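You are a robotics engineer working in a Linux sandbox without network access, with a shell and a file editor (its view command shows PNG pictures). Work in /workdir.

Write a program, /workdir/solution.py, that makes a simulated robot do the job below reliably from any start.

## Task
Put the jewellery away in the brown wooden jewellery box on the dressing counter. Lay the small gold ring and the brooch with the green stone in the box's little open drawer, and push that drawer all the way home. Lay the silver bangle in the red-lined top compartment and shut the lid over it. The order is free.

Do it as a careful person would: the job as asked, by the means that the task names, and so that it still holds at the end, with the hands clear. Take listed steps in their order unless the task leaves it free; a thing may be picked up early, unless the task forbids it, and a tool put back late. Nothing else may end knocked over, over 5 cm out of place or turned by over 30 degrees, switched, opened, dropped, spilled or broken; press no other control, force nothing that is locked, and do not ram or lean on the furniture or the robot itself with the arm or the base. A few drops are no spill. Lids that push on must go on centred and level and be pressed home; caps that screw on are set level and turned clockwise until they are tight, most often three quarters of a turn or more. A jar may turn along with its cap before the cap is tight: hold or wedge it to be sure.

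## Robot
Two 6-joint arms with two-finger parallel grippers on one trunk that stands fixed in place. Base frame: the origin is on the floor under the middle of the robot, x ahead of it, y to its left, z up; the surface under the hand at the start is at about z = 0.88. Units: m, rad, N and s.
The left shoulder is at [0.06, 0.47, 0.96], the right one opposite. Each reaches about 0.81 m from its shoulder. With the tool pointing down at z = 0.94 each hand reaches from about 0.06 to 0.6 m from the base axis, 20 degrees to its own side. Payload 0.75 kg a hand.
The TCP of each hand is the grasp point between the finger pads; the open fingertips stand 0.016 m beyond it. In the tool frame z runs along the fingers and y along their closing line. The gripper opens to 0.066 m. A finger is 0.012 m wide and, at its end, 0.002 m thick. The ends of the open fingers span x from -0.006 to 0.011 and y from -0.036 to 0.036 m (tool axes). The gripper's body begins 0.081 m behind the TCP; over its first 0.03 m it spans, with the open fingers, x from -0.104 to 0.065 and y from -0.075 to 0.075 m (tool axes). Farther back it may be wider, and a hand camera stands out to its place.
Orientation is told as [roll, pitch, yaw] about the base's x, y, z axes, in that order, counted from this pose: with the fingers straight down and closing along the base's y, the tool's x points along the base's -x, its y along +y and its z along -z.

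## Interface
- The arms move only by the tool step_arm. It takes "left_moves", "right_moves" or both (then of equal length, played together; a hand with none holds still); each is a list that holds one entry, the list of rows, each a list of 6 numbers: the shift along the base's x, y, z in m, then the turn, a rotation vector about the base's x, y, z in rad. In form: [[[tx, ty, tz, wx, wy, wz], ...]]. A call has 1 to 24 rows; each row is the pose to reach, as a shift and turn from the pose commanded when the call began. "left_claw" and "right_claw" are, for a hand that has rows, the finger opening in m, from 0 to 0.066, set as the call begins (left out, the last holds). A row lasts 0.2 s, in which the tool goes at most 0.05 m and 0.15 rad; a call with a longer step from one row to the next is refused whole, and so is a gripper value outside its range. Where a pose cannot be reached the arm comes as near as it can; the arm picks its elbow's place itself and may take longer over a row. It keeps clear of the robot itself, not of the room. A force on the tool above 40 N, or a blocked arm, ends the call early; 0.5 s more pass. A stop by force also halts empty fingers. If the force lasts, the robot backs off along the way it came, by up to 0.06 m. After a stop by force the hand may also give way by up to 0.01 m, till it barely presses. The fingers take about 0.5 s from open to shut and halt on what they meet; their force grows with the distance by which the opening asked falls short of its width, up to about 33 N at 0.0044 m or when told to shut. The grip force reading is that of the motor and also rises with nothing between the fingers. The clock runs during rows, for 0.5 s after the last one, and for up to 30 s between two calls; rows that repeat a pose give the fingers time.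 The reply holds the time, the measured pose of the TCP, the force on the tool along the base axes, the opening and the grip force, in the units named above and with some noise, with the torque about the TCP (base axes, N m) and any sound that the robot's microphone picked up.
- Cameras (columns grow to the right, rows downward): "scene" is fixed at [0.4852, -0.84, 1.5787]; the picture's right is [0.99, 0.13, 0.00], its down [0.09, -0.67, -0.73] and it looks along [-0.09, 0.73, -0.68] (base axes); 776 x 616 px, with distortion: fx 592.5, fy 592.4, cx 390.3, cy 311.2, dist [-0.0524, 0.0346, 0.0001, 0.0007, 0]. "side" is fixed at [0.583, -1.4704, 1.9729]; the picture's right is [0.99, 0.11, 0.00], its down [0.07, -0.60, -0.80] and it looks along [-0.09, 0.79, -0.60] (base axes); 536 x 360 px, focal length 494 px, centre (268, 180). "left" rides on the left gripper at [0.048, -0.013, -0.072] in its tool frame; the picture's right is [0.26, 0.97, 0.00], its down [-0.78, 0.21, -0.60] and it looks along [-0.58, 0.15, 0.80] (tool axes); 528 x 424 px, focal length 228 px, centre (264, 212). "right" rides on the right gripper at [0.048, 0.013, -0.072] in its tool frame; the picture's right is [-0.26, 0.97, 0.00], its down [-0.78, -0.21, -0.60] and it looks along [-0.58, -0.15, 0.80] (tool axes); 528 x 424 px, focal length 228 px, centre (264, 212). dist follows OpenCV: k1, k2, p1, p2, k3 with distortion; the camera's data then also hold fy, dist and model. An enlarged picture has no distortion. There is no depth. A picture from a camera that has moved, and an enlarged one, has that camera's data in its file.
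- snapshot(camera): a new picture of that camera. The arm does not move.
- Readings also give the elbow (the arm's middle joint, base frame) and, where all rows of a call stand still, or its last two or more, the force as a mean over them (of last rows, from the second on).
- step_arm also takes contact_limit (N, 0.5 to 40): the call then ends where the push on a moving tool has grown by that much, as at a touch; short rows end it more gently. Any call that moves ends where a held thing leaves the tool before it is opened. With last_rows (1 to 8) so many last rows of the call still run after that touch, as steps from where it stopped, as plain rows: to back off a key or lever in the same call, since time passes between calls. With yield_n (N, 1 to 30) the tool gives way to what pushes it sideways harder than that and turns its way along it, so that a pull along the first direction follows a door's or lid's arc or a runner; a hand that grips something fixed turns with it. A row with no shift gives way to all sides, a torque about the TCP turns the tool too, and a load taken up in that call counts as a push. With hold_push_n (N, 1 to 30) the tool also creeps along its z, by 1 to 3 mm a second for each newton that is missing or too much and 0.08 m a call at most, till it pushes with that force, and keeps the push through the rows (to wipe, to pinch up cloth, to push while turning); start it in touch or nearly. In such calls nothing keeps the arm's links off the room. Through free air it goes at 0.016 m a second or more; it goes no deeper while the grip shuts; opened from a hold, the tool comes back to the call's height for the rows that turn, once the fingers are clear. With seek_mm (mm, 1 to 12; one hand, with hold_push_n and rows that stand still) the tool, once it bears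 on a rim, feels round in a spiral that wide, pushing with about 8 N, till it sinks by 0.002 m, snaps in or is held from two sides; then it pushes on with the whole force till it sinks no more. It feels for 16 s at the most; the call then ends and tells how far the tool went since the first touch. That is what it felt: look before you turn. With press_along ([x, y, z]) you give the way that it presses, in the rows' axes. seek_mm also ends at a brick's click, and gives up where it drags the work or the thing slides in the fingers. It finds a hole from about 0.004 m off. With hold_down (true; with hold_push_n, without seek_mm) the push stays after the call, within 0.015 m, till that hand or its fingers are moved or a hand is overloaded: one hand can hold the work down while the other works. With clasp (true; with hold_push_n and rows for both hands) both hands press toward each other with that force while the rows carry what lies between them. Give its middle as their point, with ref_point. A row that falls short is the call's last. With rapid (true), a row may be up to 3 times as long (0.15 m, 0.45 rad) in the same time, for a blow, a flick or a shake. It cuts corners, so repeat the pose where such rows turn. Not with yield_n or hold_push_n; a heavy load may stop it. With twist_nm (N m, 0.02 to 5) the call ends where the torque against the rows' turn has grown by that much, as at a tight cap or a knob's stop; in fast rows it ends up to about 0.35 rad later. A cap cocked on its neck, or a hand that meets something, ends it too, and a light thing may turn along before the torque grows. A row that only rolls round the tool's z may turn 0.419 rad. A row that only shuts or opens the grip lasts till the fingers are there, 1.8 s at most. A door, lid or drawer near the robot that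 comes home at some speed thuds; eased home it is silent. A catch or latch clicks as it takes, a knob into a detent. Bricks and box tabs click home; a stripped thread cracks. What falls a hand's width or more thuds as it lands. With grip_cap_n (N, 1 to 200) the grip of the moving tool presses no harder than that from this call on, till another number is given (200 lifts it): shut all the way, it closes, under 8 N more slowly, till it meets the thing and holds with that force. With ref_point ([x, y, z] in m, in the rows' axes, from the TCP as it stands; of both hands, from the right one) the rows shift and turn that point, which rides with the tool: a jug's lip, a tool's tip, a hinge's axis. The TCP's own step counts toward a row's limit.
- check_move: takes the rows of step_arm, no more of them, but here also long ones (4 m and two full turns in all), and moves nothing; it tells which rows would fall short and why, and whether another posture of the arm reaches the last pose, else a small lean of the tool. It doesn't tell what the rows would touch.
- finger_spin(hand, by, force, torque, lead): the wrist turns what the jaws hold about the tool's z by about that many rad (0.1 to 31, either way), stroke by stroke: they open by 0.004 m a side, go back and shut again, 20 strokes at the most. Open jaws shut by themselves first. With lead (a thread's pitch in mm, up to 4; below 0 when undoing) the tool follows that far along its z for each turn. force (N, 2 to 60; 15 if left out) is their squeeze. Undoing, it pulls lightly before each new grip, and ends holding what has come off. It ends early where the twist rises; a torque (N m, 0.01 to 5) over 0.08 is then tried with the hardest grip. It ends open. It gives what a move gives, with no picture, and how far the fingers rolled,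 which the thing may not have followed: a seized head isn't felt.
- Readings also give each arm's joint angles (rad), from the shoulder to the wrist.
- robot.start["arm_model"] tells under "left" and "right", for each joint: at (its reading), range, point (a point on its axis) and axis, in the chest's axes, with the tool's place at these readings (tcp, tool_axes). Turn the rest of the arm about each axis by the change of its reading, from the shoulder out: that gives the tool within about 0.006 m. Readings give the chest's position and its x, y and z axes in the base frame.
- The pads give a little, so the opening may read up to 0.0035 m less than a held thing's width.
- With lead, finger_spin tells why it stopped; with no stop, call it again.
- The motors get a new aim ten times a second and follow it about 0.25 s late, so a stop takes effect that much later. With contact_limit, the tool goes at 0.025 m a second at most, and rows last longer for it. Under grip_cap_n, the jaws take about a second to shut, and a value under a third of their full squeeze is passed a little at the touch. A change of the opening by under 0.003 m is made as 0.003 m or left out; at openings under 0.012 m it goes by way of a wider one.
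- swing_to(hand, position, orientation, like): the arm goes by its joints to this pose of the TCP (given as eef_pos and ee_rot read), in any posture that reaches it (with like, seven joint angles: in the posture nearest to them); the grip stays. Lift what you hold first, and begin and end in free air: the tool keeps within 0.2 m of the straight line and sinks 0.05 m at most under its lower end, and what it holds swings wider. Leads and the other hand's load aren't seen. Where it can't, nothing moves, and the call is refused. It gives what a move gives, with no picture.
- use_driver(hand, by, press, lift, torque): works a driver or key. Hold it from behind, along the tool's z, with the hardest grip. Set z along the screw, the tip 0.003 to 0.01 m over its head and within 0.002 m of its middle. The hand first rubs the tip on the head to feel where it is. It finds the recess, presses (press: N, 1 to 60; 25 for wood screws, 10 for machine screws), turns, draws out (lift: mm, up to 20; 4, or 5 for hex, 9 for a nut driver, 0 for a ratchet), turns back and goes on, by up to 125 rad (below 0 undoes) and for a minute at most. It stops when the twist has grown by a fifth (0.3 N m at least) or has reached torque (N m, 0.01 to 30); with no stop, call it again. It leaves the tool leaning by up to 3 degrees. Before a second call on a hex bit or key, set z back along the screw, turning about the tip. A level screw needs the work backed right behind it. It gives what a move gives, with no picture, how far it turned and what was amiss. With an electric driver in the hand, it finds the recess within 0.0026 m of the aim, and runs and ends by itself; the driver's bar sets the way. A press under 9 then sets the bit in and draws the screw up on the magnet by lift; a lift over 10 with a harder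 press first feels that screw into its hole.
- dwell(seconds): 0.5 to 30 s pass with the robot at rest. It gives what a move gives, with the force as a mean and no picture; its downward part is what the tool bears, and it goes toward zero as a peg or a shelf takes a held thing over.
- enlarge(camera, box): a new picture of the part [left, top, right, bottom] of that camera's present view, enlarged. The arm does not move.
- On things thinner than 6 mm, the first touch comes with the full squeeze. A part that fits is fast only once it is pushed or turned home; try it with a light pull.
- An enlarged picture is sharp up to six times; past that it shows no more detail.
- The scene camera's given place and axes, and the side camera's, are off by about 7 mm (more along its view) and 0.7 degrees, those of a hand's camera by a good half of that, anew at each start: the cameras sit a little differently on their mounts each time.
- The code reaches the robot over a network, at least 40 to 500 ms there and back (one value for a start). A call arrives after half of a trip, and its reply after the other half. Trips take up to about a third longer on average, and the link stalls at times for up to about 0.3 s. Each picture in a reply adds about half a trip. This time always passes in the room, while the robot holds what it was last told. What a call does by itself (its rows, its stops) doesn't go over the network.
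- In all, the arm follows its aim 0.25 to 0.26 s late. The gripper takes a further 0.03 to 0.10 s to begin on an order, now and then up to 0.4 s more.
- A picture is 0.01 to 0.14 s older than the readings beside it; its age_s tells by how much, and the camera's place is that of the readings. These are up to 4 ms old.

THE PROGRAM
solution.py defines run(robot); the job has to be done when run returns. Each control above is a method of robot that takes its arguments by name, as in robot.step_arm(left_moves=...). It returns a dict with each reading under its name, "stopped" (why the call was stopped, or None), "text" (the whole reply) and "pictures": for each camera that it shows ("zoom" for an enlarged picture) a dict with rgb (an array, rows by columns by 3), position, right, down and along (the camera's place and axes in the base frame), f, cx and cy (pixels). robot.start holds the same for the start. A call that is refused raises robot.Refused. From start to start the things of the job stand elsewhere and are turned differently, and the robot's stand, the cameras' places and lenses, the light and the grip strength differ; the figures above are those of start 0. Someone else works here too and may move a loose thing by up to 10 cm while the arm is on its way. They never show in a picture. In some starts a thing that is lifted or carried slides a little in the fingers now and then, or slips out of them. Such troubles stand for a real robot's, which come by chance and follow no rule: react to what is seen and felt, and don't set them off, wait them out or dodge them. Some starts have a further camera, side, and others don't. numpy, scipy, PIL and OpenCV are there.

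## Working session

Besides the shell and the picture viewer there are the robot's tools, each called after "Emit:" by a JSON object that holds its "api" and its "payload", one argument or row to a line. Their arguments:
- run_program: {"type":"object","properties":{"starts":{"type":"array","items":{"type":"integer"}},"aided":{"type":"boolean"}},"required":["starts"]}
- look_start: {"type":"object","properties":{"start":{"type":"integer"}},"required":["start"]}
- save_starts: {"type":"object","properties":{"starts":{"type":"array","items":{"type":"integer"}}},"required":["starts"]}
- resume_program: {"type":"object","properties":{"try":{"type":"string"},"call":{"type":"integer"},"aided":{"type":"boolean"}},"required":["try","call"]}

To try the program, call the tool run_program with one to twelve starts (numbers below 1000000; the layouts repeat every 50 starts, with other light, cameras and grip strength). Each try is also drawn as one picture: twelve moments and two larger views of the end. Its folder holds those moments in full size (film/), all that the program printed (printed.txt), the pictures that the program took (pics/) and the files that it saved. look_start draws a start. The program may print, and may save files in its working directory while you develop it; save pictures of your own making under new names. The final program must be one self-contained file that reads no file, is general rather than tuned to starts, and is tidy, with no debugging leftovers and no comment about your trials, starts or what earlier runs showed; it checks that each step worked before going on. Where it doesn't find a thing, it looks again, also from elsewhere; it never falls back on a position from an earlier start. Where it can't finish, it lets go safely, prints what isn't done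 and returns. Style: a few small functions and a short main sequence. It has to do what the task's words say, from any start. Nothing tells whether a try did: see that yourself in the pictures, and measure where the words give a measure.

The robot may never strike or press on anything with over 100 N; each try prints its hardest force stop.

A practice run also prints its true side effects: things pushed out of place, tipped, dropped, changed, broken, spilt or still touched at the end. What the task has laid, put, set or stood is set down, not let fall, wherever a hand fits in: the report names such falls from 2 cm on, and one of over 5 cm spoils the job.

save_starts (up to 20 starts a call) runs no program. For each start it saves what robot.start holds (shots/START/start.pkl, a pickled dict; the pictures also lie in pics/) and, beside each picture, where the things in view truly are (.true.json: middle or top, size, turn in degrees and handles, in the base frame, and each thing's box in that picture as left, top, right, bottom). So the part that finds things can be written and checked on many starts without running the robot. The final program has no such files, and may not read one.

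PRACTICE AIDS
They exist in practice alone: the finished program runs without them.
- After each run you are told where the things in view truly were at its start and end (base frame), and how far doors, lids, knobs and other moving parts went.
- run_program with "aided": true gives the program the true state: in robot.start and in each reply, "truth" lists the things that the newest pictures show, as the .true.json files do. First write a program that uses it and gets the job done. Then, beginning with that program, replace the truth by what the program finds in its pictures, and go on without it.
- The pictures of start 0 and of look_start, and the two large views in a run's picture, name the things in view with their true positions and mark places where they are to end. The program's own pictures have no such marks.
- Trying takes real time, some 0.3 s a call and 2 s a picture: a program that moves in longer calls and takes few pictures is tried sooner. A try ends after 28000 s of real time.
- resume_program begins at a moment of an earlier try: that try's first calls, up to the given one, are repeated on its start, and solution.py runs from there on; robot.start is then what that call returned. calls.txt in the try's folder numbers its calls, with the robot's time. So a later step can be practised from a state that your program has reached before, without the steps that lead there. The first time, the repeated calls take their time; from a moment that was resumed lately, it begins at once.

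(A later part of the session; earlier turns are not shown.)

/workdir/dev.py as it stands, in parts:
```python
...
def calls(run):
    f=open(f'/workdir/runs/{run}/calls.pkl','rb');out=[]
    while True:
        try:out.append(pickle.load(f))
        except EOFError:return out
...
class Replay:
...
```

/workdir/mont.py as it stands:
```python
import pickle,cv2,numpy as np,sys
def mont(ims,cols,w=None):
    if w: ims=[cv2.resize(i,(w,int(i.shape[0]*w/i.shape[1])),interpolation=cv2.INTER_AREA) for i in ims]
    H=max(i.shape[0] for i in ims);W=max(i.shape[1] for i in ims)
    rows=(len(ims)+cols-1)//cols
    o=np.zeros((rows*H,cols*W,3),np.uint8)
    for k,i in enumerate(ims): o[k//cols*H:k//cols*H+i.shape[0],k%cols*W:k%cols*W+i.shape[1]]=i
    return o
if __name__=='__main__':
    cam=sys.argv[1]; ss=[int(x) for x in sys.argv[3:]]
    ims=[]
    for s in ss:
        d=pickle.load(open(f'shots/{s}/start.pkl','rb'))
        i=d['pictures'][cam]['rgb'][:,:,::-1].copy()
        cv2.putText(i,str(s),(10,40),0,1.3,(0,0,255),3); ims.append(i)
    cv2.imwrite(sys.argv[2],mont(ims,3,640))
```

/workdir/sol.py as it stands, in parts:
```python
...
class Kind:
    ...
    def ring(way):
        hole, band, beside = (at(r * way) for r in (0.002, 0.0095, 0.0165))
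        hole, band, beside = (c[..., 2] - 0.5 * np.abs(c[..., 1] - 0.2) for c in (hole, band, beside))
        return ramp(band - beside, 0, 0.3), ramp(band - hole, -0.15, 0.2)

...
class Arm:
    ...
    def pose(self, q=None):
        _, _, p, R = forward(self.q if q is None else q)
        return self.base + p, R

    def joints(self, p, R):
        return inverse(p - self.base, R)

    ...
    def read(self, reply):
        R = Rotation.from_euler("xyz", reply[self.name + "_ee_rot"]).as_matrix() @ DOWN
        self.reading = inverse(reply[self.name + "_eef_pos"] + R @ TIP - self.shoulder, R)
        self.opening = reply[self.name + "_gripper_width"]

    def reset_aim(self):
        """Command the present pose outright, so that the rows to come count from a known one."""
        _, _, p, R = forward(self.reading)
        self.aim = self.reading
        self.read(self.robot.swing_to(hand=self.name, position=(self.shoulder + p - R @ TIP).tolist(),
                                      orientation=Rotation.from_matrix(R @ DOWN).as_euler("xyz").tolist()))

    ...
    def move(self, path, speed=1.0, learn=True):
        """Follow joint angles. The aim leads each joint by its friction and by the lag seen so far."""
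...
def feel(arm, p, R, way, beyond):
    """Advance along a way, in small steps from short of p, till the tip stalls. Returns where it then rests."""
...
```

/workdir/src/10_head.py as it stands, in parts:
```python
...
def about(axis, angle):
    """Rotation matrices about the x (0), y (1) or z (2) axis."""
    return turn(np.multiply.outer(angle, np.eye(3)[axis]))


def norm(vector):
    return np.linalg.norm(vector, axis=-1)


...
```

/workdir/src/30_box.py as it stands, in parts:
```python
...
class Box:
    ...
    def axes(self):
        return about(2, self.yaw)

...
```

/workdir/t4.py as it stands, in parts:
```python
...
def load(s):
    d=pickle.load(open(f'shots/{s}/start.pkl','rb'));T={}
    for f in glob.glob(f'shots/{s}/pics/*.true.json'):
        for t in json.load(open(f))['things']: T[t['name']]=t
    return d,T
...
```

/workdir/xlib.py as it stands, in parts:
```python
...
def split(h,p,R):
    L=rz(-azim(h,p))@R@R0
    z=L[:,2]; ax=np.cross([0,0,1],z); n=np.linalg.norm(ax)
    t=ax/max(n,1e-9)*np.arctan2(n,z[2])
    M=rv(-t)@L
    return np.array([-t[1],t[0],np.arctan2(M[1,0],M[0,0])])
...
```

View /workdir/start0/pics/000_scene.png

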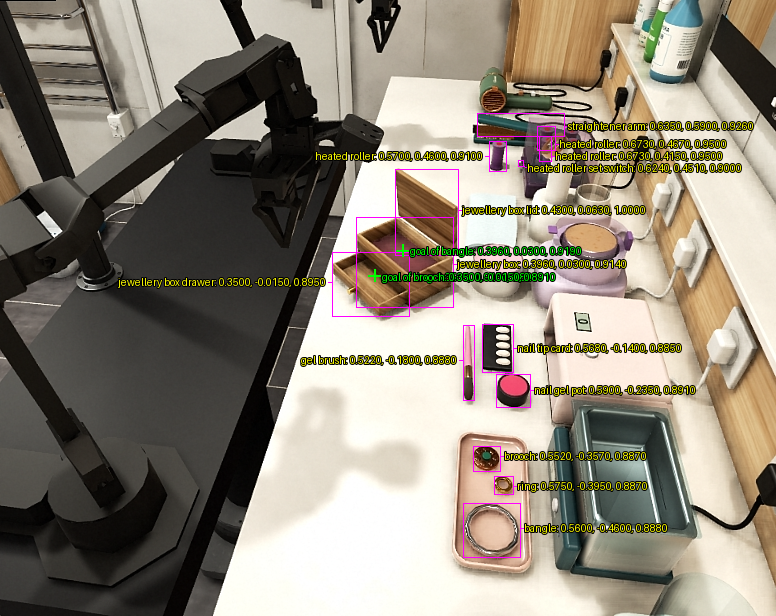

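```bash
cd /workdir; cut -c1-200 runs/007_start0/trace.txt | head -60; echo; sed -n '/DRAWER/,$p' runs/007_start14/trace.txt | cut -c1-200 | head -40;  sed -n '/DRAWER/,$p' runs/007_start7/trace.txt | cut -c1-200 | head -60
```

```text
  3   4.9     mv r 1 tip [ 186.5 -633.8 1132.7] e [-2.4 -1.3  4.3] F [ 6. -6. 10.] bend 1.59
  4   6.9     mv l 1 tip [ 189.   630.4 1131.5] e [ 0.  -2.1  3.1] F [ 6.  6. 10.] bend 1.60
  5   6.9   fit share 0.93
  5   6.9 box [401.5   9. ] yaw 224.0 drawer 58.9 lid 85.1 (array([396.,  30., 914.]), 'tilt', 0, '')
  5   6.9   spot ring [(1.0, [580.0, -414.0, 887.0]), (0.69, [558.0, -370.0, 887.0]), (0.4, [290.0, 18.0, 887.0])] [ 575. -395.  887.] tilt 0 
  5   6.9   spot brooch [(0.97, [558.0, -374.0, 887.0]), (0.08, [540.0, -217.0, 887.0]), (0.07, [322.0, -69.0, 887.0])] [ 552. -357.  887.] tilt 0 
  5   6.9   spot bangle [(0.67, [566.0, -478.0, 887.0]), (0.5, [756.0, -484.0, 887.0]), (0.48, [720.0, -488.0, 887.0])] [ 560. -460.  888.] tilt 0 
  5   6.9   cost look there 0.9
  6  15.4     mv r 4 tip [ 352.9  -56.5 1090.2] e [-2.9  3.1 -3.1] F [-14. -16. -11.] bend 0.83
  7  15.4   fit share 0.95
  7  15.4   see_box right dtip [  5.8 -24.7  -1.9] err [-0.7 -0.3  0.  -2.6  2.4 -0.6] [ 1.1 -8.8  0.4] drawer 59.8 lid 85.8
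  7  15.4   cost look there 0.4
  8  18.8     mv r 4 tip [ 571.2 -433.6  982.8] e [-1.3 -0.3 -2.7] F [-21.   0.  -5.] bend 0.79
  9  18.8   spot ring [(0.94, [569.0, -421.0, 885.0]), (0.55, [547.0, -378.0, 885.0]), (0.14, [545.0, -475.0, 885.0])] [ 575. -395.  887.] tilt 0 
  9  18.8   cost take the ring 0.9
  9  18.8 TAKE right ring [ 0.   0.  -4.5] yaw -75 roll 0 pitch -22
 10  24.4     mv r 4 tip [ 568.2 -420.3  920.5] e [-1.1  2.4  1.6] F [4. 1. 6.] bend 1.02
 11  24.4   spot ring [(0.99, [556.0, -427.0, 885.0]), (0.5, [543.0, -391.0, 885.0]), (0.13, [561.0, -464.0, 885.0])] [ 546. -403.  887.] tilt 0 
 12  25.5     mv r 1 tip [ 555.4 -427.7  895.8] e [-0.7  1.3 -8.1] F [21.  7. -0.] bend 1.13
 13  26.3     mv r 1 tip [ 556.2 -430.1  899.3] e [ 0.1 -1.1 -4.6] F [20.  5. -2.] bend 1.13
 14  27.1     mv r 1 tip [ 555.1 -430.3  901.1] e [-1.  -1.3 -2.8] F [16.  5. -4.] bend 1.13
 15  27.8     mv r 1 tip [ 555.7 -428.3  903.5] e [-0.4  0.7 -0.4] F [ 0.  0. -7.] bend 1.12
 16  29.0     grip 0.037000000000000005 -> 0.0371 0.0
 17  30.0     mv r 1 tip [ 558.1 -429.2  898.6] e [ 2.1 -0.2  5.7] F [4. 0. 6.] bend 1.14
 18  30.7     mv r 1 tip [ 557.  -427.9  894.5] e [0.9 1.1 1.6] F [-2. -0.  3.] bend 1.15
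 19  31.5     mv r 1 tip [ 557.1 -428.5  894. ] e [1.  0.5 4.1] F [-3.  1.  7.] bend 1.15
 19  31.5   feel off [ 0.   0.  10.1]
 20  32.3     mv r 1 tip [ 556.5 -429.3  896.8] e [ 0.5 -0.3  1.9] F [-19.  -6.  -1.] bend 1.14
 21  32.3   spot ring [(0.86, [541.0, -424.0, 895.0]), (0.13, [563.0, -454.0, 895.0])] [ 545. -404.  887.] tilt 0 
 22  33.4     mv r 1 tip [ 541.9 -425.3  894.4] e [ 0.9  0.8 -2.6] F [20.  6. -2.] bend 1.22
 23  34.2     mv r 1 tip [ 539.6 -425.4  895.3] e [-1.5  0.6 -1.7] F [21.  5. -1.] bend 1.23
 24  34.9     mv r 1 tip [ 541.2 -424.9  899.6] e [0.2 1.1 2.6] F [-4. -2. -8.] bend 1.21
 25  35.7     mv r 1 tip [ 540.8 -425.5  895. ] e [-0.2  0.6 -2. ] F [19.  7. -1.] bend 1.23
 26  36.5     mv r 1 tip [ 541.2 -426.5  896.7] e [ 0.2 -0.5  2.7] F [-16.  -5.  -3.] bend 1.22
 27  37.3     mv r 1 tip [ 542.2 -427.   897.8] e [ 1.2 -1.   3.8] F [-7. -2.  4.] bend 1.22
 28  37.3   spot ring [(0.83, [524.0, -420.0, 895.0])] [ 529. -401.  887.] tilt 0 
 29  38.3     mv r 1 tip [ 524.6 -424.1  894.7] e [-0.1 -1.9 -2.3] F [19.  4.  1.] bend 1.30
 30  39.1     mv r 1 tip [ 524.1 -422.3  894.9] e [-0.6 -0.2 -2.1] F [18.  4. -1.] bend 1.30
 31  40.0     mv r 1 tip [ 523.5 -421.7  896.3] e [-1.2  0.5 -0.7] F [ 6.  1. -5.] bend 1.30
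 32  40.7     mv r 1 tip [ 524.7 -420.5  894.2] e [0.  1.6 0.2] F [16.  5. -1.] bend 1.31
 33  41.5     mv r 1 tip [ 523.9 -421.1  895.7] e [-0.8  1.   1.7] F [-1. -0. -7.] bend 1.30
 34  41.5   spot ring [(0.79, [508.0, -416.0, 895.0])] [ 513. -397.  887.] tilt 0 
 35  42.6     mv r 1 tip [ 511.1 -418.5  895.5] e [ 2.2 -1.2 -1.4] F [19.  6. -2.] bend 1.36
 36  43.4     mv r 1 tip [ 509.2 -417.4  895.4] e [ 0.3 -0.1 -1.5] F [19.  5. -2.] bend 1.37
 37  44.1     mv r 1 tip [ 508.7 -417.3  897. ] e [-0.2 -0.  -0. ] F [19.  6. -2.] bend 1.37
 38  44.9     mv r 1 tip [ 508.6 -417.3  896.6] e [-0.3 -0.   2.6] F [6. 3. 7.] bend 1.37
 39  45.7     mv r 1 tip [ 508.5 -417.5  896.3] e [-0.4 -0.2  2.3] F [-2.  0.  5.] bend 1.37
 40  46.9     grip 0.0 -> 0.0 25.6
 41  48.0     mv r 1 tip [ 509.  -417.3  924.5] e [ 0.1  0.  -4.5] F [-1. -1. -8.] bend 1.31
 41  48.0 TROUBLE in check_hold the ring is not in the hand

100 140.7 DRAWER right -0.025 yaw -0 roll -15 pitch -45 yaw -0 roll -15 pitch -45
101 144.8     grip 0.0 -> 0.0 19.6
103 151.3     mv r 4 tip [233.2 -39.5 950. ] e [0.  2.6 5. ] F [  1. -11.  -0.] bend 1.33
104 151.3   fit share 0.61
104 151.3   see_box right dtip [-3.9  2.9 -2.4] err [ 0.   0.5 -0.9 -0.1  1.4  2.4] [-2.  11.9  1.3] drawer 58.3 lid 85.4
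105 153.0     mv r 1 tip [231.9 -42.5 921.9] e [-1.3 -0.5  1.9] F [0. 5. 6.] bend 1.37
106 154.0     mv r 1 tip [233.8 -42.3 900.3] e [ 0.6 -0.3  0.3] F [-1.  4.  5.] bend 1.39
107 156.9     mv r 7 tip [284.1 -12.1 896.8] e [-2.4 -0.3 -3.2] F [ -5. -20.   1.] bend 1.20
108 157.7     mv r 1 tip [284.7 -14.3 895.1] e [ 0.8 -1.1 -4.9] F [ 4. 18. -3.] bend 1.21
109 158.5     mv r 1 tip [285.1 -14.4 898. ] e [ 1.3 -1.1 -2. ] F [-1. -1. -6.] bend 1.20
110 159.4     mv r 1 tip [284.6  -9.9 898.5] e [-1.9  1.9 -1.5] F [-2.  3. -6.] bend 1.20
111 160.2     mv r 1 tip [284.5  -9.2 899. ] e [-4.6  1.1 -1. ] F [ -4. -19.  -1.] bend 1.20
112 161.1     mv r 1 tip [287.4  -7.5 901.4] e [-4.3  1.3  1.4] F [ -5. -21.   0.] bend 1.18
113 161.9     mv r 1 tip [290.5  -6.  901.9] e [-3.8  1.3  1.9] F [ -6. -21.  -0.] bend 1.17
114 162.7     mv r 1 tip [292.5  -3.1 901.4] e [-4.4  2.7  1.4] F [ -6. -21.   1.] bend 1.15
115 163.6     mv r 1 tip [294.7  -1.9 901.4] e [-4.8  2.5  1.4] F [ -6. -22.  -0.] bend 1.14
116 164.4     mv r 1 tip [296.9  -0.6 901.4] e [-5.2  2.3  1.4] F [ -6. -22.  -0.] bend 1.13
116 164.4 TROUBLE in feel the fingers met nothing
117 165.8     mv r 2 tip [279.6 -13.1 932.2] e [-1.7  1.6 -2.8] F [ 1. -4. -9.] bend 1.17
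193 344.8 DRAWER left 0.025 yaw -165 roll 15 pitch -22 yaw -165 roll 15 pitch -22
194 348.6     grip 0.0 -> 0.0 25.9
196 356.1     mv l 4 tip [427.9 216.  948.7] e [0.5 0.3 3.7] F [ 4. -1.  6.] bend 1.21
197 356.1   fit share 0.97
197 356.1   see_box left dtip [ 2.1  0.  -3.2] err [-1.1  0.3 -0.9  1.5  0.1  1.8] [7.5 6.4 1. ] drawer 60.4 lid 85.4
198 358.2     mv l 1 tip [427.8 215.7 923.5] e [ 0.4 -0.1  3.5] F [ 3. -1.  6.] bend 1.26
199 359.2     mv l 1 tip [427.1 215.8 920.6] e [-0.3  0.1  0.6] F [ 4. -1.  6.] bend 1.27
200 360.4     mv l 1 tip [427.2 215.  900.6] e [-0.2 -0.7  0.6] F [ 3. -1.  5.] bend 1.29
201 363.7     mv l 7 tip [366.8 200.8 896.1] e [ 1.1  2.7 -3.9] F [18. -6. -2.] bend 1.53
202 364.7     mv l 1 tip [367.6 198.3 899.5] e [-0.8 -0.5 -0.5] F [-4.  2. -7.] bend 1.52
203 365.7     mv l 1 tip [367.4 197.7 900. ] e [ 1.9 -0.2  0. ] F [ 5. -3. -5.] bend 1.52
204 366.7     mv l 1 tip [364.4 199.6 896.5] e [ 1.8  2.4 -3.5] F [18. -7. -2.] bend 1.54
205 367.8     mv l 1 tip [362.1 197.8 896.9] e [ 2.4  1.5 -3.1] F [18. -8. -1.] bend 1.54
206 368.8     mv l 1 tip [360.1 198.2 896.6] e [ 3.2  2.7 -3.4] F [19. -7. -2.] bend 1.56
207 369.8     mv l 1 tip [357.2 197.3 896.7] e [ 3.3  2.7 -3.3] F [16. -7. -4.] bend 1.56
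208 370.8     mv l 1 tip [352.3 197.4 896.2] e [ 1.2  3.6 -3.8] F [18. -7. -2.] bend 1.58
209 371.8     mv l 1 tip [351.1 197.  895.5] e [ 2.9  4.  -4.5] F [19. -7. -2.] bend 1.58
209 371.8   feel off [-7.8 -2.2  0. ]
210 373.4     mv l 2 tip [370.8 200.9 929.9] e [-0.5  1.3 -5.1] F [ -1.  -0. -10.] bend 1.46
210 373.4 drawer [306. 154. 895.] tilt None 0.0
210 373.4   cost look there 0.4
211 376.5     mv l 4 tip [ 392.1  190.7 1085.9] e [ 2.   0.8 -2.1] F [-1.  1. -9.] bend 0.87
212 376.5   fit share 0.68
212 376.5   see_box left dtip [3.8 2.2 2.3] err [-0.8  0.3 -0.9  2.  -0.1  1.9] [9.1 5.6 1.7] drawer 0.0 lid 85.4
212 376.5   cost shut the lid -0.0
212 376.5 LID left 0.0 yaw -150 roll 0 pitch 0
213 379.4     grip 0.0 -> 0.0 26.2
214 382.0     mv l 4 tip [ 240.5  137.8 1073.2] e [1.5 2.1 1.2] F [  8. -16.   9.] bend 1.19
215 383.4     mv l 1 tip [ 237.7  134.4 1029.7] e [-1.3 -1.3  2.7] F [  9. -13.   7.] bend 1.34
216 384.4     mv l 1 tip [ 238.5  135.2 1027.3] e [-0.5 -0.6  0.3] F [  6. -14.   6.] bend 1.35
217 388.1     mv l 12 tip [343.7 167.1 969.3] e [-1.   1.1  1.7] F [ 2. -3.  7.] bend 1.37
218 389.2     mv l 1 tip [344.6 166.  967.6] e [-1.7 -0.5  1.1] F [-7.  7. -2.] bend 1.37
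219 390.2     mv l 1 tip [346.3 165.4 966.1] e [ 0.  -1.1  2.6] F [-7.  7.  0.] bend 1.37
220 391.3     mv l 1 tip [347.7 167.2 962.8] e [1.4 0.7 2.3] F [ 4. -4. 12.] bend 1.38
221 392.3     mv l 1 tip [347.9 167.1 962.8] e [1.6 0.6 5.3] F [ 7. -7. 19.] bend 1.39
221 392.3   feel off [0.  0.  5.3]
222 393.7     mv l 1 tip [346.2 166.5 988.5] e [-0.1  0.  -4. ] F [  1.   0. -10.] bend 1.31
222 393.7 lid [304. 154. 953.] tilt None -0.0
222 393.7   cost look there 0.4
223 395.6     mv l 4 tip [ 368.4  169.7 1099.1] e [-0.3  0.6  3.2] F [-15.  13. -13.] bend 0.85
224 395.6   fit share 0.46
224 395.6   see_box left dtip [-0.   0.6  0.3] err [-0.9  0.3 -0.9  2.  -0.1  1.9] [9.  5.7 1.7] drawer 0.0 lid 0.0
226 404.0     mv l 4 tip [ 197.2  635.1 1133.6] e [-0.8 -3.1  3.6] F [ 6.  6. 10.] bend 1.60
```

View /workdir/runs/007_start14/film.png

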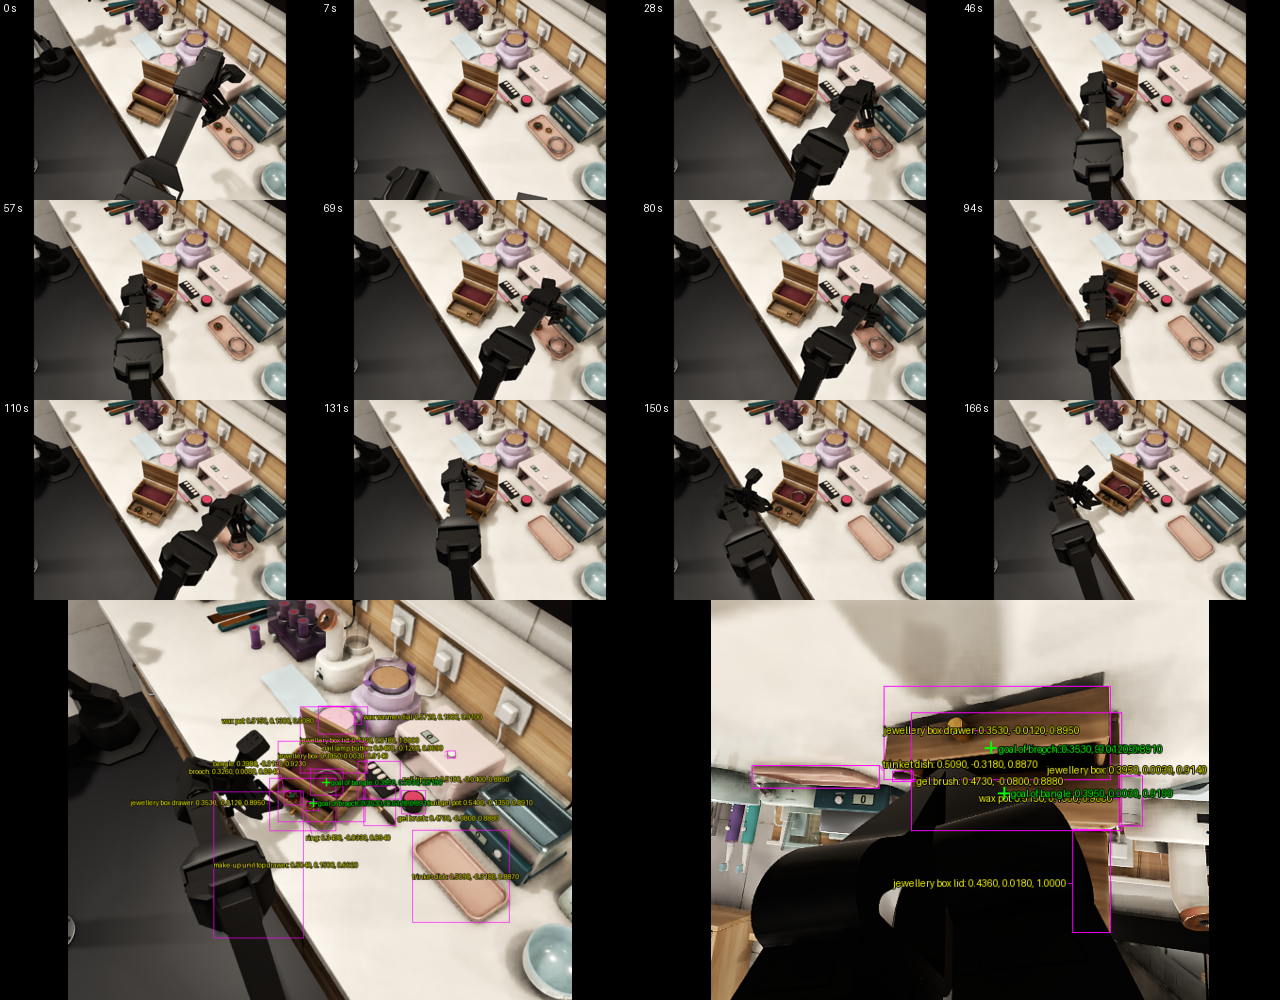

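```bash
cd /workdir; cat t11.py; cat t4.py | head -30; cat > t12.py <<'E'
import json,numpy as np
for s in range(40):
    T={t['name']:t for t in json.load(open(f'shots/{s}/pics/000_scene.true.json'))} if 0 else None
E
ls shots/0 shots/0/pics; head -c 900 shots/0/pics/*scene.true.json
```

```text
from sol import *
from t4 import load
import time,sys
np.set_printoptions(precision=2,suppress=True,linewidth=190)
class R_: pass
def world(s):
    d,T=load(s);r=R_();r.start=d
    arms=[Arm(r,h) for h in('right','left')]
    t=T['jewel box'];box=Box(*t['top'][:2],np.radians(t['yaw']-90))
    pieces={k:np.array(T[k.name]['centre'])*[1,1,0]+[0,0,.884] for k in(RING,BROOCH,BANGLE)}
    rx=T['ring']['centre'][0];ry=T['ring']['centre'][1]
    import sol
    def fs(view,box,cells):
        y=cells[0,:,1];return rx-.325,np.where(abs(y-ry-.425)<.045,rx-.052,rx-.055)
    sol.free_strip=fs
    return arms,Room(None,box,pieces),pieces
if __name__=='__main__':
 for s in range(int(sys.argv[1]),int(sys.argv[2])):
    try: arms,room,pieces=world(s)
    except KeyError: continue
    t=time.time();out=[];laid={}
    for k in(RING,BROOCH,BANGLE):
        H=homes(room.box,k,laid)
        take=rate_taking(arms[0],room,k,pieces[k][None])[0].min(1)
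        lay=[rate_laying(a,room,k,H) for a in arms]
        S=staging_places(room,arms,pieces.values());tk=[rate_taking(a,room,k,S).min(2) for a in arms]
        first=(take+tk[0]-(TILTS/.5)**2).min((1,2));rel=[(first+(tk[i]+lay[i]).min((1,2))).min() for i in(0,1)]
        c=np.array([(take+lay[0]).min(),*rel]);out+=[k.name[:3],c.round(1),'lay',np.array([l.min() for l in lay]).round(1),'|']
        a=arms[int(np.argmin(c+[0,4,4])==2)];cc=rate_holds(a,room,k,H,TURNS)+ASKEW.min(2)
        if k is RING: laid[k]=room.box.local(H[np.unravel_index(cc.argmin(),cc.shape)[0]])
    print(s,*out,round(time.time()-t),flush=True)
import pickle,json,glob
from vis0 import *
from xlib import rz
from mont import mont
np.set_printoptions(precision=2,suppress=True,linewidth=170)
def load(s):
    d=pickle.load(open(f'shots/{s}/start.pkl','rb'));T={}
    for f in glob.glob(f'shots/{s}/pics/*.true.json'):
        for t in json.load(open(f))['things']: T[t['name']]=t
    return d,T
if __name__=='__main__':
  ims=[]
  for s in range(40):
    d,T=load(s);c=d['pictures']['scene'];cam=Cam(c)
    K=np.array([[c['f'],0,c['cx']-.5],[0,c['fy'],c['cy']-.5],[0,0,1]]);cam.rgb=cv2.undistort(c['rgb'],K,c['dist'])
    ctr=np.array(T['ring']['centre'])+[-.015,-.02,0]
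    y,x=np.meshgrid(np.arange(.11,-.11,-.001),np.arange(.08,-.08,-.001))
    uv=(cam.proj(ctr+np.dstack([x,y,0*x]))-.5).astype(np.float32)
    im=cv2.remap(cam.rgb,uv[...,0],uv[...,1],cv2.INTER_CUBIC)[:,:,::-1].copy();cv2.putText(im,str(s),(3,155),0,.5,(255,0,0),2);ims.append(im)
    if s%3 or 'jewel box' not in T: continue
    B=rz(np.radians(T['jewel box']['yaw']-90));o=np.array(T['jewel box']['top'])-[0,0,.039]
    H,W=cam.rgb.shape[:2];g=np.dstack(np.meshgrid(np.arange(W)+.5,np.arange(H)+.5)).reshape(-1,2)
    lab=cast(box_parts(),(cam.p-o)@B,cam.rays(g)@B)[1].reshape(H,W)
    gb,rg,a=woodness(cam.rgb)
    out=[]
    for l in(1,2):
        m=cv2.erode((lab==l).astype(np.uint8),np.ones((11,11)))>0
        out+=[np.percentile(v[m],[10,50,90]) if m.any() else None for v in(gb,rg)]+[np.percentile(a[m].max(1),[10,50,90]).round() if m.any() else None]
    print(s,*out)
  cv2.imwrite('v/a.png',mont(ims,8))
shots/0:
pics
start.pkl

shots/0/pics:
000_left.json
000_left.png
000_left.true.json
000_right.json
000_right.png
000_right.true.json
000_scene.json
000_scene.png
000_scene.true.json
000_side.json
000_side.png
000_side.true.json
{"time_s": 0.0, "things": [{"name": "ring", "centre": [0.575, -0.395, 0.887], "size": [0.025, 0.025, 0.006], "yaw": 180.0, "tilt": 0, "foot_top_z": [0.884, 0.89], "box": [494, 476, 513, 494]}, {"name": "jewel box drawer", "top": [0.35, -0.015, 0.891], "size": [0.136, 0.08], "yaw": -46.0}, {"name": "brooch", "centre": [0.552, -0.357, 0.887], "size": [0.036, 0.034, 0.006], "yaw": -160.0, "tilt": 0, "foot_top_z": [0.884, 0.89], "box": [473, 446, 500, 471]}, {"name": "jewellery box drawer", "centre": [0.35, -0.015, 0.895], "handles": [[0.313, -0.051, 0.9]], "moves": "slides", "axis": [-0.72, -0.7, 0.0], "now": 0.06, "shut_open": [0.0, 0.06], "box": [332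, 252, 409, 316]}, {"name": "bangle", "centre": [0.56, -0.46, 0.888], "size": [0.073, 0.074, 0.011], "yaw": 180.0, "tilt": 0, "foot_top_z": [0.882, 0.894], "box": [463, 503, 520, 557]}, {"name": "jewel box", "top": [0.396, 0.03, 0.919], "size"
```

```bash
cd /workdir; cat > t12.py <<'E'
from t4 import load
import numpy as np
for s in range(40):
    d,T=load(s)
    if 'jewel box' not in T: print(s,'-');continue
    t=T['jewel box'];p=np.array(t['top'][:2]);yaw=(t['yaw']-90)%360;f=p+.11*np.array([np.cos(np.radians(yaw)),np.sin(np.radians(yaw))])
    S=np.array([[.06,-.47],[.06,.47]])
    print(s,p,'yaw %3d'%yaw,'box R,L',np.linalg.norm(S-p,axis=1).round(2),'front',np.linalg.norm(S-f,axis=1).round(2),'ring',T['ring']['centre'][:2],'side' in d['pictures'])
E
python t12.py
```

```text
0 [0.4  0.03] yaw 224 box R,L [0.6  0.55] front [0.5  0.58] ring [0.575, -0.395] True
1 [0.36 0.19] yaw 163 box R,L [0.73 0.41] front [0.72 0.31] ring [0.575, -0.195] True
2 [0.4  0.24] yaw 206 box R,L [0.79 0.41] front [0.71 0.37] ring [0.575, -0.295] True
3 [0.33 0.15] yaw 237 box R,L [0.68 0.41] front [0.57 0.46] ring [0.575, -0.295] True
4 [0.33 0.14] yaw 100 box R,L [0.67 0.42] front [0.76 0.33] ring [0.575, -0.195] True
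5 [ 0.33 -0.07] yaw   0 box R,L [0.48 0.6 ] front [0.55 0.66] ring [0.525, -0.345] True
6 [0.36 0.02] yaw 209 box R,L [0.57 0.54] front [0.48 0.55] ring [0.575, -0.345] True
7 [0.31 0.15] yaw  16 box R,L [0.67 0.4 ] front [0.74 0.46] ring [0.525, -0.245] True
8 [0.29 0.04] yaw 170 box R,L [0.56 0.49] front [0.55 0.43] ring [0.525, -0.345] True
9 [0.41 0.21] yaw 214 box R,L [0.76 0.44] front [0.67 0.41] ring [0.575, -0.295] True
10 [0.29 0.14] yaw   6 box R,L [0.66 0.4 ] front [0.71 0.46] ring [0.525, -0.145] True
11 [0.34 0.03] yaw  45 box R,L [0.58 0.52] front [0.68 0.51] ring [0.525, -0.345] True
12 [ 0.36 -0.01] yaw  28 box R,L [0.55 0.57] front [0.65 0.59] ring [0.525, -0.345] True
13 [ 0.31 -0.04] yaw  64 box R,L [0.49 0.57] front [0.6  0.51] ring [0.525, -0.395] True
14 [ 0.35 -0.02] yaw 210 box R,L [0.54 0.57] front [0.44 0.58] ring [0.525, -0.295] True
15 [0.29 0.03] yaw  90 box R,L [0.55 0.49] front [0.65 0.4 ] ring [0.525, -0.295] True
16 [ 0.32 -0.06] yaw  86 box R,L [0.49 0.59] front [0.59 0.5 ] ring [0.525, -0.345] True
17 [0.27 0.09] yaw 286 box R,L [0.6  0.44] front [0.51 0.55] ring [0.525, -0.395] True
18 [0.31 0.17] yaw 175 box R,L [0.69 0.39] front [0.66 0.33] ring [0.575, -0.195] True
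19 [0.32 0.17] yaw 347 box R,L [0.69 0.39] front [0.72 0.49] ring [0.525, -0.145] True
20 [0.41 0.19] yaw 201 box R,L [0.75 0.45] front [0.67 0.4 ] ring [0.675, -0.195] True
21 [0.28 0.07] yaw 110 box R,L [0.58 0.46] front [0.67 0.35] ring [0.525, -0.395] True
22 [0.31 0.18] yaw  32 box R,L [0.7  0.38] front [0.79 0.42] ring [0.575, -0.195] True
23 [0.32 0.17] yaw  67 box R,L [0.69 0.39] front [0.8  0.36] ring [0.575, -0.195] True
24 [0.27 0.07] yaw 327 box R,L [0.58 0.45] front [0.57 0.55] ring [0.525, -0.395] True
25 [0.35 0.17] yaw 216 box R,L [0.7  0.41] front [0.61 0.41] ring [0.575, -0.295] True
26 [ 0.32 -0.05] yaw 190 box R,L [0.5  0.58] front [0.43 0.56] ring [0.525, -0.345] True
27 [0.34 0.09] yaw 159 box R,L [0.63 0.47] front [0.63 0.38] ring [0.525, -0.345] True
28 [0.28 0.23] yaw  17 box R,L [0.73 0.33] front [0.8  0.39] ring [0.525, -0.245] True
29 [0.32 0.14] yaw 142 box R,L [0.66 0.43] front [0.7  0.32] ring [0.525, -0.145] True
30 [0.38 0.12] yaw 114 box R,L [0.67 0.47] front [0.74 0.37] ring [0.575, -0.195] True
31 [0.34 0.16] yaw 348 box R,L [0.69 0.42] front [0.72 0.51] ring [0.525, -0.145] True
32 [0.36 0.2 ] yaw 327 box R,L [0.74 0.4 ] front [0.73 0.51] ring [0.525, -0.145] True
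33 [0.29 0.09] yaw 243 box R,L [0.6  0.45] front [0.49 0.51] ring [0.525, -0.345] True
34 [0.39 0.11] yaw 184 box R,L [0.67 0.49] front [0.61 0.43] ring [0.525, -0.395] True
35 [0.36 0.09] yaw 291 box R,L [0.64 0.48] front [0.57 0.59] ring [0.525, -0.345] True
36 [0.3  0.11] yaw  22 box R,L [0.63 0.43] front [0.71 0.47] ring [0.525, -0.345] True
37 [0.33 0.17] yaw 217 box R,L [0.69 0.4 ] front [0.6  0.41] ring [0.575, -0.295] True
38 [0.35 0.01] yaw 101 box R,L [0.56 0.55] front [0.65 0.45] ring [0.575, -0.395] True
39 [0.29 0.08] yaw 299 box R,L [0.6  0.45] front [0.54 0.56] ring [0.525, -0.345] True
```

```bash
cd /workdir; ls runs/007_start0/pics runs/007_start0/film; cat runs/007_start0/printed.txt | tail -20 | cut -c1-300; python - <<'E'
from dev import calls
import numpy as np
for run in('007_start0','007_start7','007_start14'):
    c=calls(run)
    for i,(n,k,o) in enumerate(c):
        if isinstance(o,dict):
            t=o.get('text','')
            if 'sound' in t.lower() or 'thud' in t or 'click' in t: print(run,i,n,[l for l in t.split('\n') if 'sound' in l.lower() or 'thud' in l or 'click' in l])
c=calls('007_start0')
for i in(5,9,11,21,28):
    o=c[i][2];print(i,[(k,v.get('age_s')) for k,v in o['pictures'].items()],[(t['name'],t.get('centre'),t.get('yaw')) for t in o['truth'] if t['name'] in('ring','brooch','bangle','trinket dish')])
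print(c[10][2]['text']);print(c[10][2].keys())
E
```

```text
runs/007_start0/film:
00_0s.png
01_7s.png
02_7s.png
03_7s.png
04_15s.png
05_24s.png
06_30s.png
07_36s.png
08_41s.png
09_41s.png
10_47s.png
11_48s.png

runs/007_start0/pics:
000_left.json
000_left.png
000_right.json
000_right.png
000_scene.json
000_scene.png
000_side.json
000_side.png
006_scene.json
006_scene.png
009_right.json
009_right.png
011_right.json
011_right.png
014_right.json
014_right.png
025_right.json
025_right.png
033_right.json
033_right.png
040_right.json
040_right.png
    ~~~~~~~~^^^^^^
  File "/workdir/tracer.py", line 12, in g
    try: v=f(*a,**k)
           ~^^^^^^^^
  File "/workdir/runs/007_start0/sol_used.py", line 1091, in stow
    take(arm, self.room, kind, place, middle, R)
    ~~~~^^^^^^^^^^^^^^^^^^^^^^^^^^^^^^^^^^^^^^^^
  File "/workdir/tracer.py", line 12, in g
    try: v=f(*a,**k)
           ~^^^^^^^^
  File "/workdir/runs/007_start0/sol_used.py", line 894, in take
    check_hold(arm)
    ~~~~~~~~~~^^^^^
  File "/workdir/tracer.py", line 12, in g
    try: v=f(*a,**k)
           ~^^^^^^^^
  File "/workdir/runs/007_start0/sol_used.py", line 867, in check_hold
    raise Trouble(f"the {kind.name} is not in the hand")
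sol.Trouble: the ring is not in the hand

007_start7 217 step_arm ['heard: thud']
5 [('scene', 0.1)] [('ring', [0.575, -0.395, 0.887], 180.0), ('brooch', [0.552, -0.357, 0.887], -160.0), ('bangle', [0.56, -0.46, 0.888], 180.0)]
9 [('right', 0.101)] [('ring', [0.575, -0.395, 0.887], 180.0), ('brooch', [0.552, -0.357, 0.887], -160.0), ('bangle', [0.56, -0.46, 0.888], 180.0), ('trinket dish', [0.56, -0.415, 0.887], -90.0)]
11 [('right', 0.092)] [('ring', [0.546, -0.403, 0.887], 179.0), ('brooch', [0.552, -0.357, 0.887], -160.0), ('bangle', [0.56, -0.46, 0.888], 180.0), ('trinket dish', [0.56, -0.415, 0.887], -90.0)]
21 [('right', 0.103)] [('ring', [0.545, -0.404, 0.887], 180.0), ('brooch', [0.552, -0.357, 0.887], -160.0), ('bangle', [0.56, -0.46, 0.888], 180.0), ('trinket dish', [0.56, -0.415, 0.887], -90.0)]
28 [('right', 0.113)] [('ring', [0.529, -0.401, 0.887], -176.0), ('brooch', [0.552, -0.357, 0.887], -160.0), ('bangle', [0.56, -0.46, 0.888], 180.0), ('trinket dish', [0.56, -0.415, 0.887], -90.0)]
clock: 24.4
left_eef_pos: [0.1872, 0.6308, 1.1467]
left_ee_rot: [-0.002, -0.159, 0.901]
left_contact_force: [3.0, 3.2, 2.7]
left_torque: [-0.08, 0.03, 0.0]
left_gripper_width: 0.066
left_finger_force: 0.0
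left_joint angles: [-0.904, -0.562, 0.0, 1.799, 0.002, 1.747, -0.003]
left_elbow: [-0.0079, 0.384, 1.246]
right_eef_pos: [0.5705, -0.3918, 0.9301]
right_ee_rot: [0.043, -0.339, -1.312]
right_contact_force: [3.7, 1.1, 6.1]
right_torque: [-0.03, 0.32, -0.1]
right_gripper_width: 0.066
right_finger_force: 0.0
right_joint angles: [0.281, 0.567, 0.0, 1.213, -0.347, 1.335, 1.663]
right_elbow: [0.2631, -0.411, 1.1811]
right joints allow a turn about the tool's z of: [1.396, -4.712]
chest position: [-0.0, 0.0, 0.96]
chest axes: [[1.0, 0.0, 0.0], [0.0, 1.0, 0.0], [0.0, 0.0, 1.0]]
dict_keys(['stopped', 'text', 'clock', 'left_eef_pos', 'left_ee_rot', 'left_contact_force', 'left_torque', 'left_gripper_width', 'left_finger_force', 'left_joint angles', 'left_elbow', 'right_eef_pos', 'right_ee_rot', 'right_contact_force', 'right_torque', 'right_gripper_width', 'right_finger_force', 'right_joint angles', 'right_elbow', "right joints allow a turn about the tool's z of", 'chest position', 'chest axes', 'truth', 'pictures'])
```

```bash
cd /workdir; cat m.py; python m.py v/a.png 2 528 runs/007_start0/pics/011_right.png runs/007_start0/pics/014_right.png runs/007_start0/pics/025_right.png runs/007_start0/pics/033_right.png; sed -n 8,16p runs/007_start0/calls.txt | cut -c1-200
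```

```text
import sys,cv2
from mont import mont
# m.py out cols width files...
ims=[cv2.imread(f) for f in sys.argv[4:]]
w=int(sys.argv[3])
cv2.imwrite(sys.argv[1],mont(ims,int(sys.argv[2]),w or None))
8 18.8 s step_arm
9 18.9 s snapshot
10 24.4 s step_arm
11 24.4 s snapshot
12 25.5 s step_arm
13 26.3 s step_arm
14 27.1 s step_arm
15 27.8 s step_arm
16 29.0 s step_arm
```

View /workdir/v/a.png

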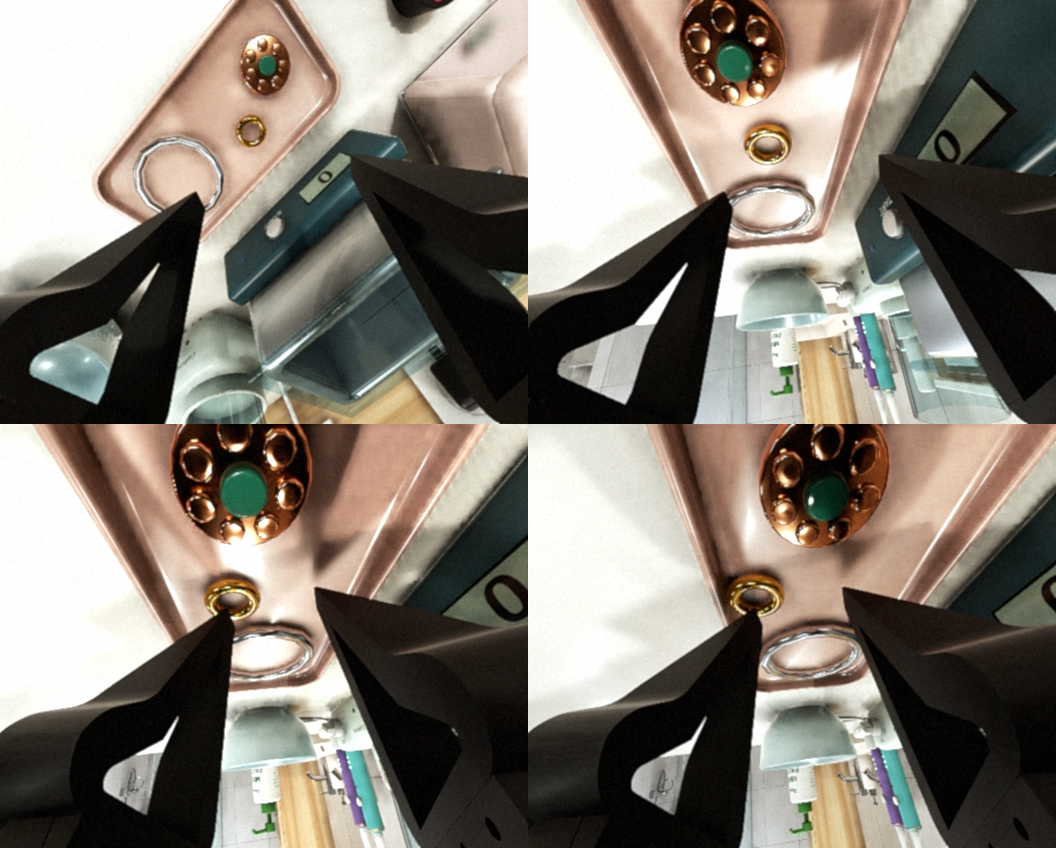

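```bash
cd /workdir
cat > exp.py <<'E'
import sys; sys.path.insert(0,'/workdir')
import importlib.util,numpy as np,dev
def load(path):
    sp=importlib.util.spec_from_file_location('sol',path);m=importlib.util.module_from_spec(sp);sys.modules['sol']=m;sp.loader.exec_module(m);return m
def rebuild(run,n,robot):
    """replay an old run's own code up to call n, hand its Job the live robot"""
    sol=load(f'/workdir/runs/{run}/sol_used.py');r=dev.Replay(run);r.c=r.c[:n+1];J=[]
    init=sol.Job.__init__
    def i2(s,*a): init(s,*a);J.append(s)
    sol.Job.__init__=i2
    try: sol.run(r)
    except dev.End: pass
    job=J[0];job.robot=robot
    for a in job.arms: a.robot=robot
    return sol,job
E
cat > solution.py <<'E'
import sys; sys.path.insert(0,'/workdir')
import exp,numpy as np
np.set_printoptions(precision=1,suppress=True,linewidth=200)
def run(robot):
    sol,job=exp.rebuild('007_start14',106,robot);a=job.arms[0];out=job.room.box.axes[:,0];UP=sol.UP
    def tr(tag):
        T={t['name']:t for t in robot.snapshot(camera='scene')['truth']}
        print(tag,a.pose()[0]*1e3,T['jewellery box']['centre'],T['jewellery box'].get('yaw'),T['jewellery box drawer']['now'],T['jewellery box lid']['now'])
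    p,R=a.pose();tr('start')
    for k in range(1,7):
        a.move([a.joints(p-out*(.004+.004*k),R)],0.05,learn=False);tr('slow')
    a.move([a.joints(p-out*.043,R)],1,learn=False);tr('fast')
    a.move([a.joints(p-out*.01,R)],1,learn=False);tr('back')
    # hold_push test on the counter
    p,R=a.pose();p=p+[.03,-.11,0];R=sol.about(1,-.2)@sol.DOWN
    a.move([a.joints(a.pose()[0]+.05*UP,a.pose()[1]),a.joints(p+.05*UP,R)],.6)
    for n,rows in((1,6),(2,6),(2,12),(5,8)):
        p[2]=.895;a.go(p,R);t=a.pose()[0]
        o=robot.step_arm(right_moves=[[[0]*6]*rows],hold_push_n=n,press_along=[0,0,-1]);a.read(o)
        print(n,rows,t*1e3,a.pose()[0]*1e3,o['right_contact_force'],o['stopped'],o['clock'],[l for l in o['text'].split('\n') if ':' not in l[:22] or l.split(':')[0] in('note','heard')])
        a.reset_aim();print('   reset',a.pose()[0]*1e3)
    p[2]=.88;print(sol.feel(a,p,R,-UP,.02)*1e3)
E
```

```text
(no output)
```

Emit:
{"api": "resume_program", "payload": {
  "try": "007_start14",
  "call": 106,
  "aided": true
}}

```text
start 14: the program ran to its end; ended at 220 s after 35 calls; force stops 0; side effects: none; picture: runs/008_start14/film.png
truly, at the start (base frame, m): ring middle [0.525, -0.295, 0.887], turned 180.0 degrees; jewel box drawer top [0.297, -0.049, 0.891], turned -61.0 degrees; brooch middle [0.502, -0.257, 0.887], turned -160.0 degrees; jewellery box drawer middle [0.297, -0.049, 0.895], slid to 0.06 (shut 0.0, open 0.06); bangle middle [0.51, -0.36, 0.888], turned -180.0 degrees; jewel box top [0.353, -0.017, 0.919], turned -60.0 degrees; jewellery box lid middle [0.395, 0.007, 1.0], turned to 85.0 degrees (shut 0.0, open 85.0); trinket dish middle [0.51, -0.315, 0.887], turned -90.0 degrees; heated roller middle [0.52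, 0.56, 0.91], turned -180.0 degrees; ultrasonic start button middle [0.584, -0.335, 0.918], slid to -0.0 (shut 0.0, open 0.003); ultrasonic cleaner lid middle [0.656, -0.315, 0.993], turned to -0.0 degrees (shut 0.0, open 105.0); gel brush middle [0.472, -0.08, 0.888], turned -178.0 degrees; face cloth middle [0.514, 0.32, 0.886], its own corners [[0.561, 0.421, 0.883], [0.56, 0.42, 0.889], [0.552, 0.223, 0.889], [0.558, 0.222, 0.883]], 54% lying open; nail gel pot middle [0.54, -0.135, 0.891], turned 180.0 degrees; jewellery box middle [0.353, -0.017, 0.914], turned -60.0 degrees; heated roller middle [0.623, 0.463, 0.95], turned 180.0 degrees
truly, at the end (base frame, m): ring middle [0.321, -0.049, 0.894], turned -132.0 degrees; jewel box drawer top [0.324, -0.028, 0.891], turned -67.0 degrees; brooch middle [0.296, -0.009, 0.894], turned -178.0 degrees; jewellery box drawer middle [0.323, -0.029, 0.895], slid to 0.0533 (shut 0.0, open 0.06); bangle middle [0.382, -0.021, 0.923], turned -130.0 degrees; jewel box top [0.377, -0.006, 0.919], turned -67.0 degrees; jewellery box lid middle [0.374, -0.007, 0.953], turned to -0.0 degrees (shut 0.0, open 85.0); jewellery box middle [0.377, -0.006, 0.914], turned -67.0 degrees; gel brush middle [0.472, -0.08, 0.888], turned -178.0 degrees; nail gel pot middle [0.54, -0.135, 0.891], turned 180.0 degrees; nail tip card middle [0.518, -0.04, 0.885], turned -90.0 degrees; trinket dish middle [0.509, -0.318, 0.887], turned -90.0 degrees; ultrasonic start button middle [0.584, -0.335, 0.918], slid to -0.0 (shut 0.0, open 0.003); nail lamp button middle [0.64, -0.12, 0.969], slid to -0.0 (shut 0.0, open 0.003); wax pot middle [0.515, 0.13, 0.908], turned -90.0 degrees; ultrasonic cleaner middle [0.65, -0.315, 0.935], turned -90.0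 degrees
truly, parts that move: jewellery box drawer slides from 0 (shut) to 60 (open) mm: 60 at the start, 53.3 to 60 on the way, 53.3 at the end; jewellery box lid turns from 0 (shut) to 85 (open) degrees: 85 at the start, -0 to 85 on the way, -0 at the end; ultrasonic start button slides from 0 (shut) to 3 (open) mm: -0 at the start, -0 to -0 on the way, -0 at the end; ultrasonic cleaner lid turns from 0 (shut) to 105 (open) degrees: -0 at the start, -0 to -0 on the way, -0 at the end; heated roller set switch slides from 0 (shut) to 12 (open) mm: -0 at the start, -0 to -0 on the way, -0 at the end; facial steamer switch slides from 0 (shut) to 12 (open) mm: 0 at the start, 0 to 0 on the way, 0 at the end; heated roller set lid turns from 0 (shut) to 95 (open) degrees: -0 at the start, -0 to -0 on the way, -0 at the end; nail lamp button slides from 0 (shut) to 3 (open) mm: -0 at the start, -0 to -0 on the way, -0 at the end
start [233.8 -42.3 900.3] [0.353, -0.017, 0.914] -60.0 0.06 84.5
slow [238.5 -37.8 898.2] [0.354, -0.017, 0.914] -61.0 0.0599 84.0
slow [241.6 -36.  898.4] [0.356, -0.015, 0.914] -62.0 0.0598 83.4
slow [244.3 -33.5 898.2] [0.359, -0.014, 0.914] -63.0 0.0597 82.7
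slow [247.5 -32.  897.7] [0.362, -0.012, 0.914] -64.0 0.0597 81.7
slow [251.5 -30.5 897.5] [0.365, -0.011, 0.914] -65.0 0.0596 80.5
slow [255.2 -29.1 897.2] [0.369, -0.009, 0.914] -66.0 0.0595 78.5
fast [267.6 -21.4 897.8] [0.376, -0.006, 0.914] -67.0 0.0533 56.9
back [244.1 -34.2 894.5] [0.377, -0.006, 0.914] -67.0 0.0533 -0.0
1 6 [ 275.  -145.1  896.3] [ 274.7 -145.6  894.2] [2.8, 2.3, 6.2] None 201.6 ["right joints allow a turn about the tool's z of: [1.92, -4.189]"]
   reset [ 274.3 -146.   892.4]
2 6 [ 273.8 -145.8  894. ] [ 274.9 -142.5  892.9] [-0.4, -0.8, 6.1] None 205.2 ["right joints allow a turn about the tool's z of: [1.92, -4.189]"]
   reset [ 274.9 -142.6  891.8]
2 12 [ 274.5 -143.7  893.6] [ 276.7 -139.1  892.7] [3.3, 6.9, 5.0] None 210.1 ["right joints allow a turn about the tool's z of: [1.92, -4.189]"]
   reset [ 276.4 -139.2  891.4]
5 8 [ 273.8 -144.5  897. ] [ 277.9 -139.8  890.3] [1.7, 2.6, 7.1] None 215.1 ["right joints allow a turn about the tool's z of: [1.92, -4.189]"]
   reset [ 277.7 -140.2  889.2]
[ 274.1 -144.2  884.3]
```

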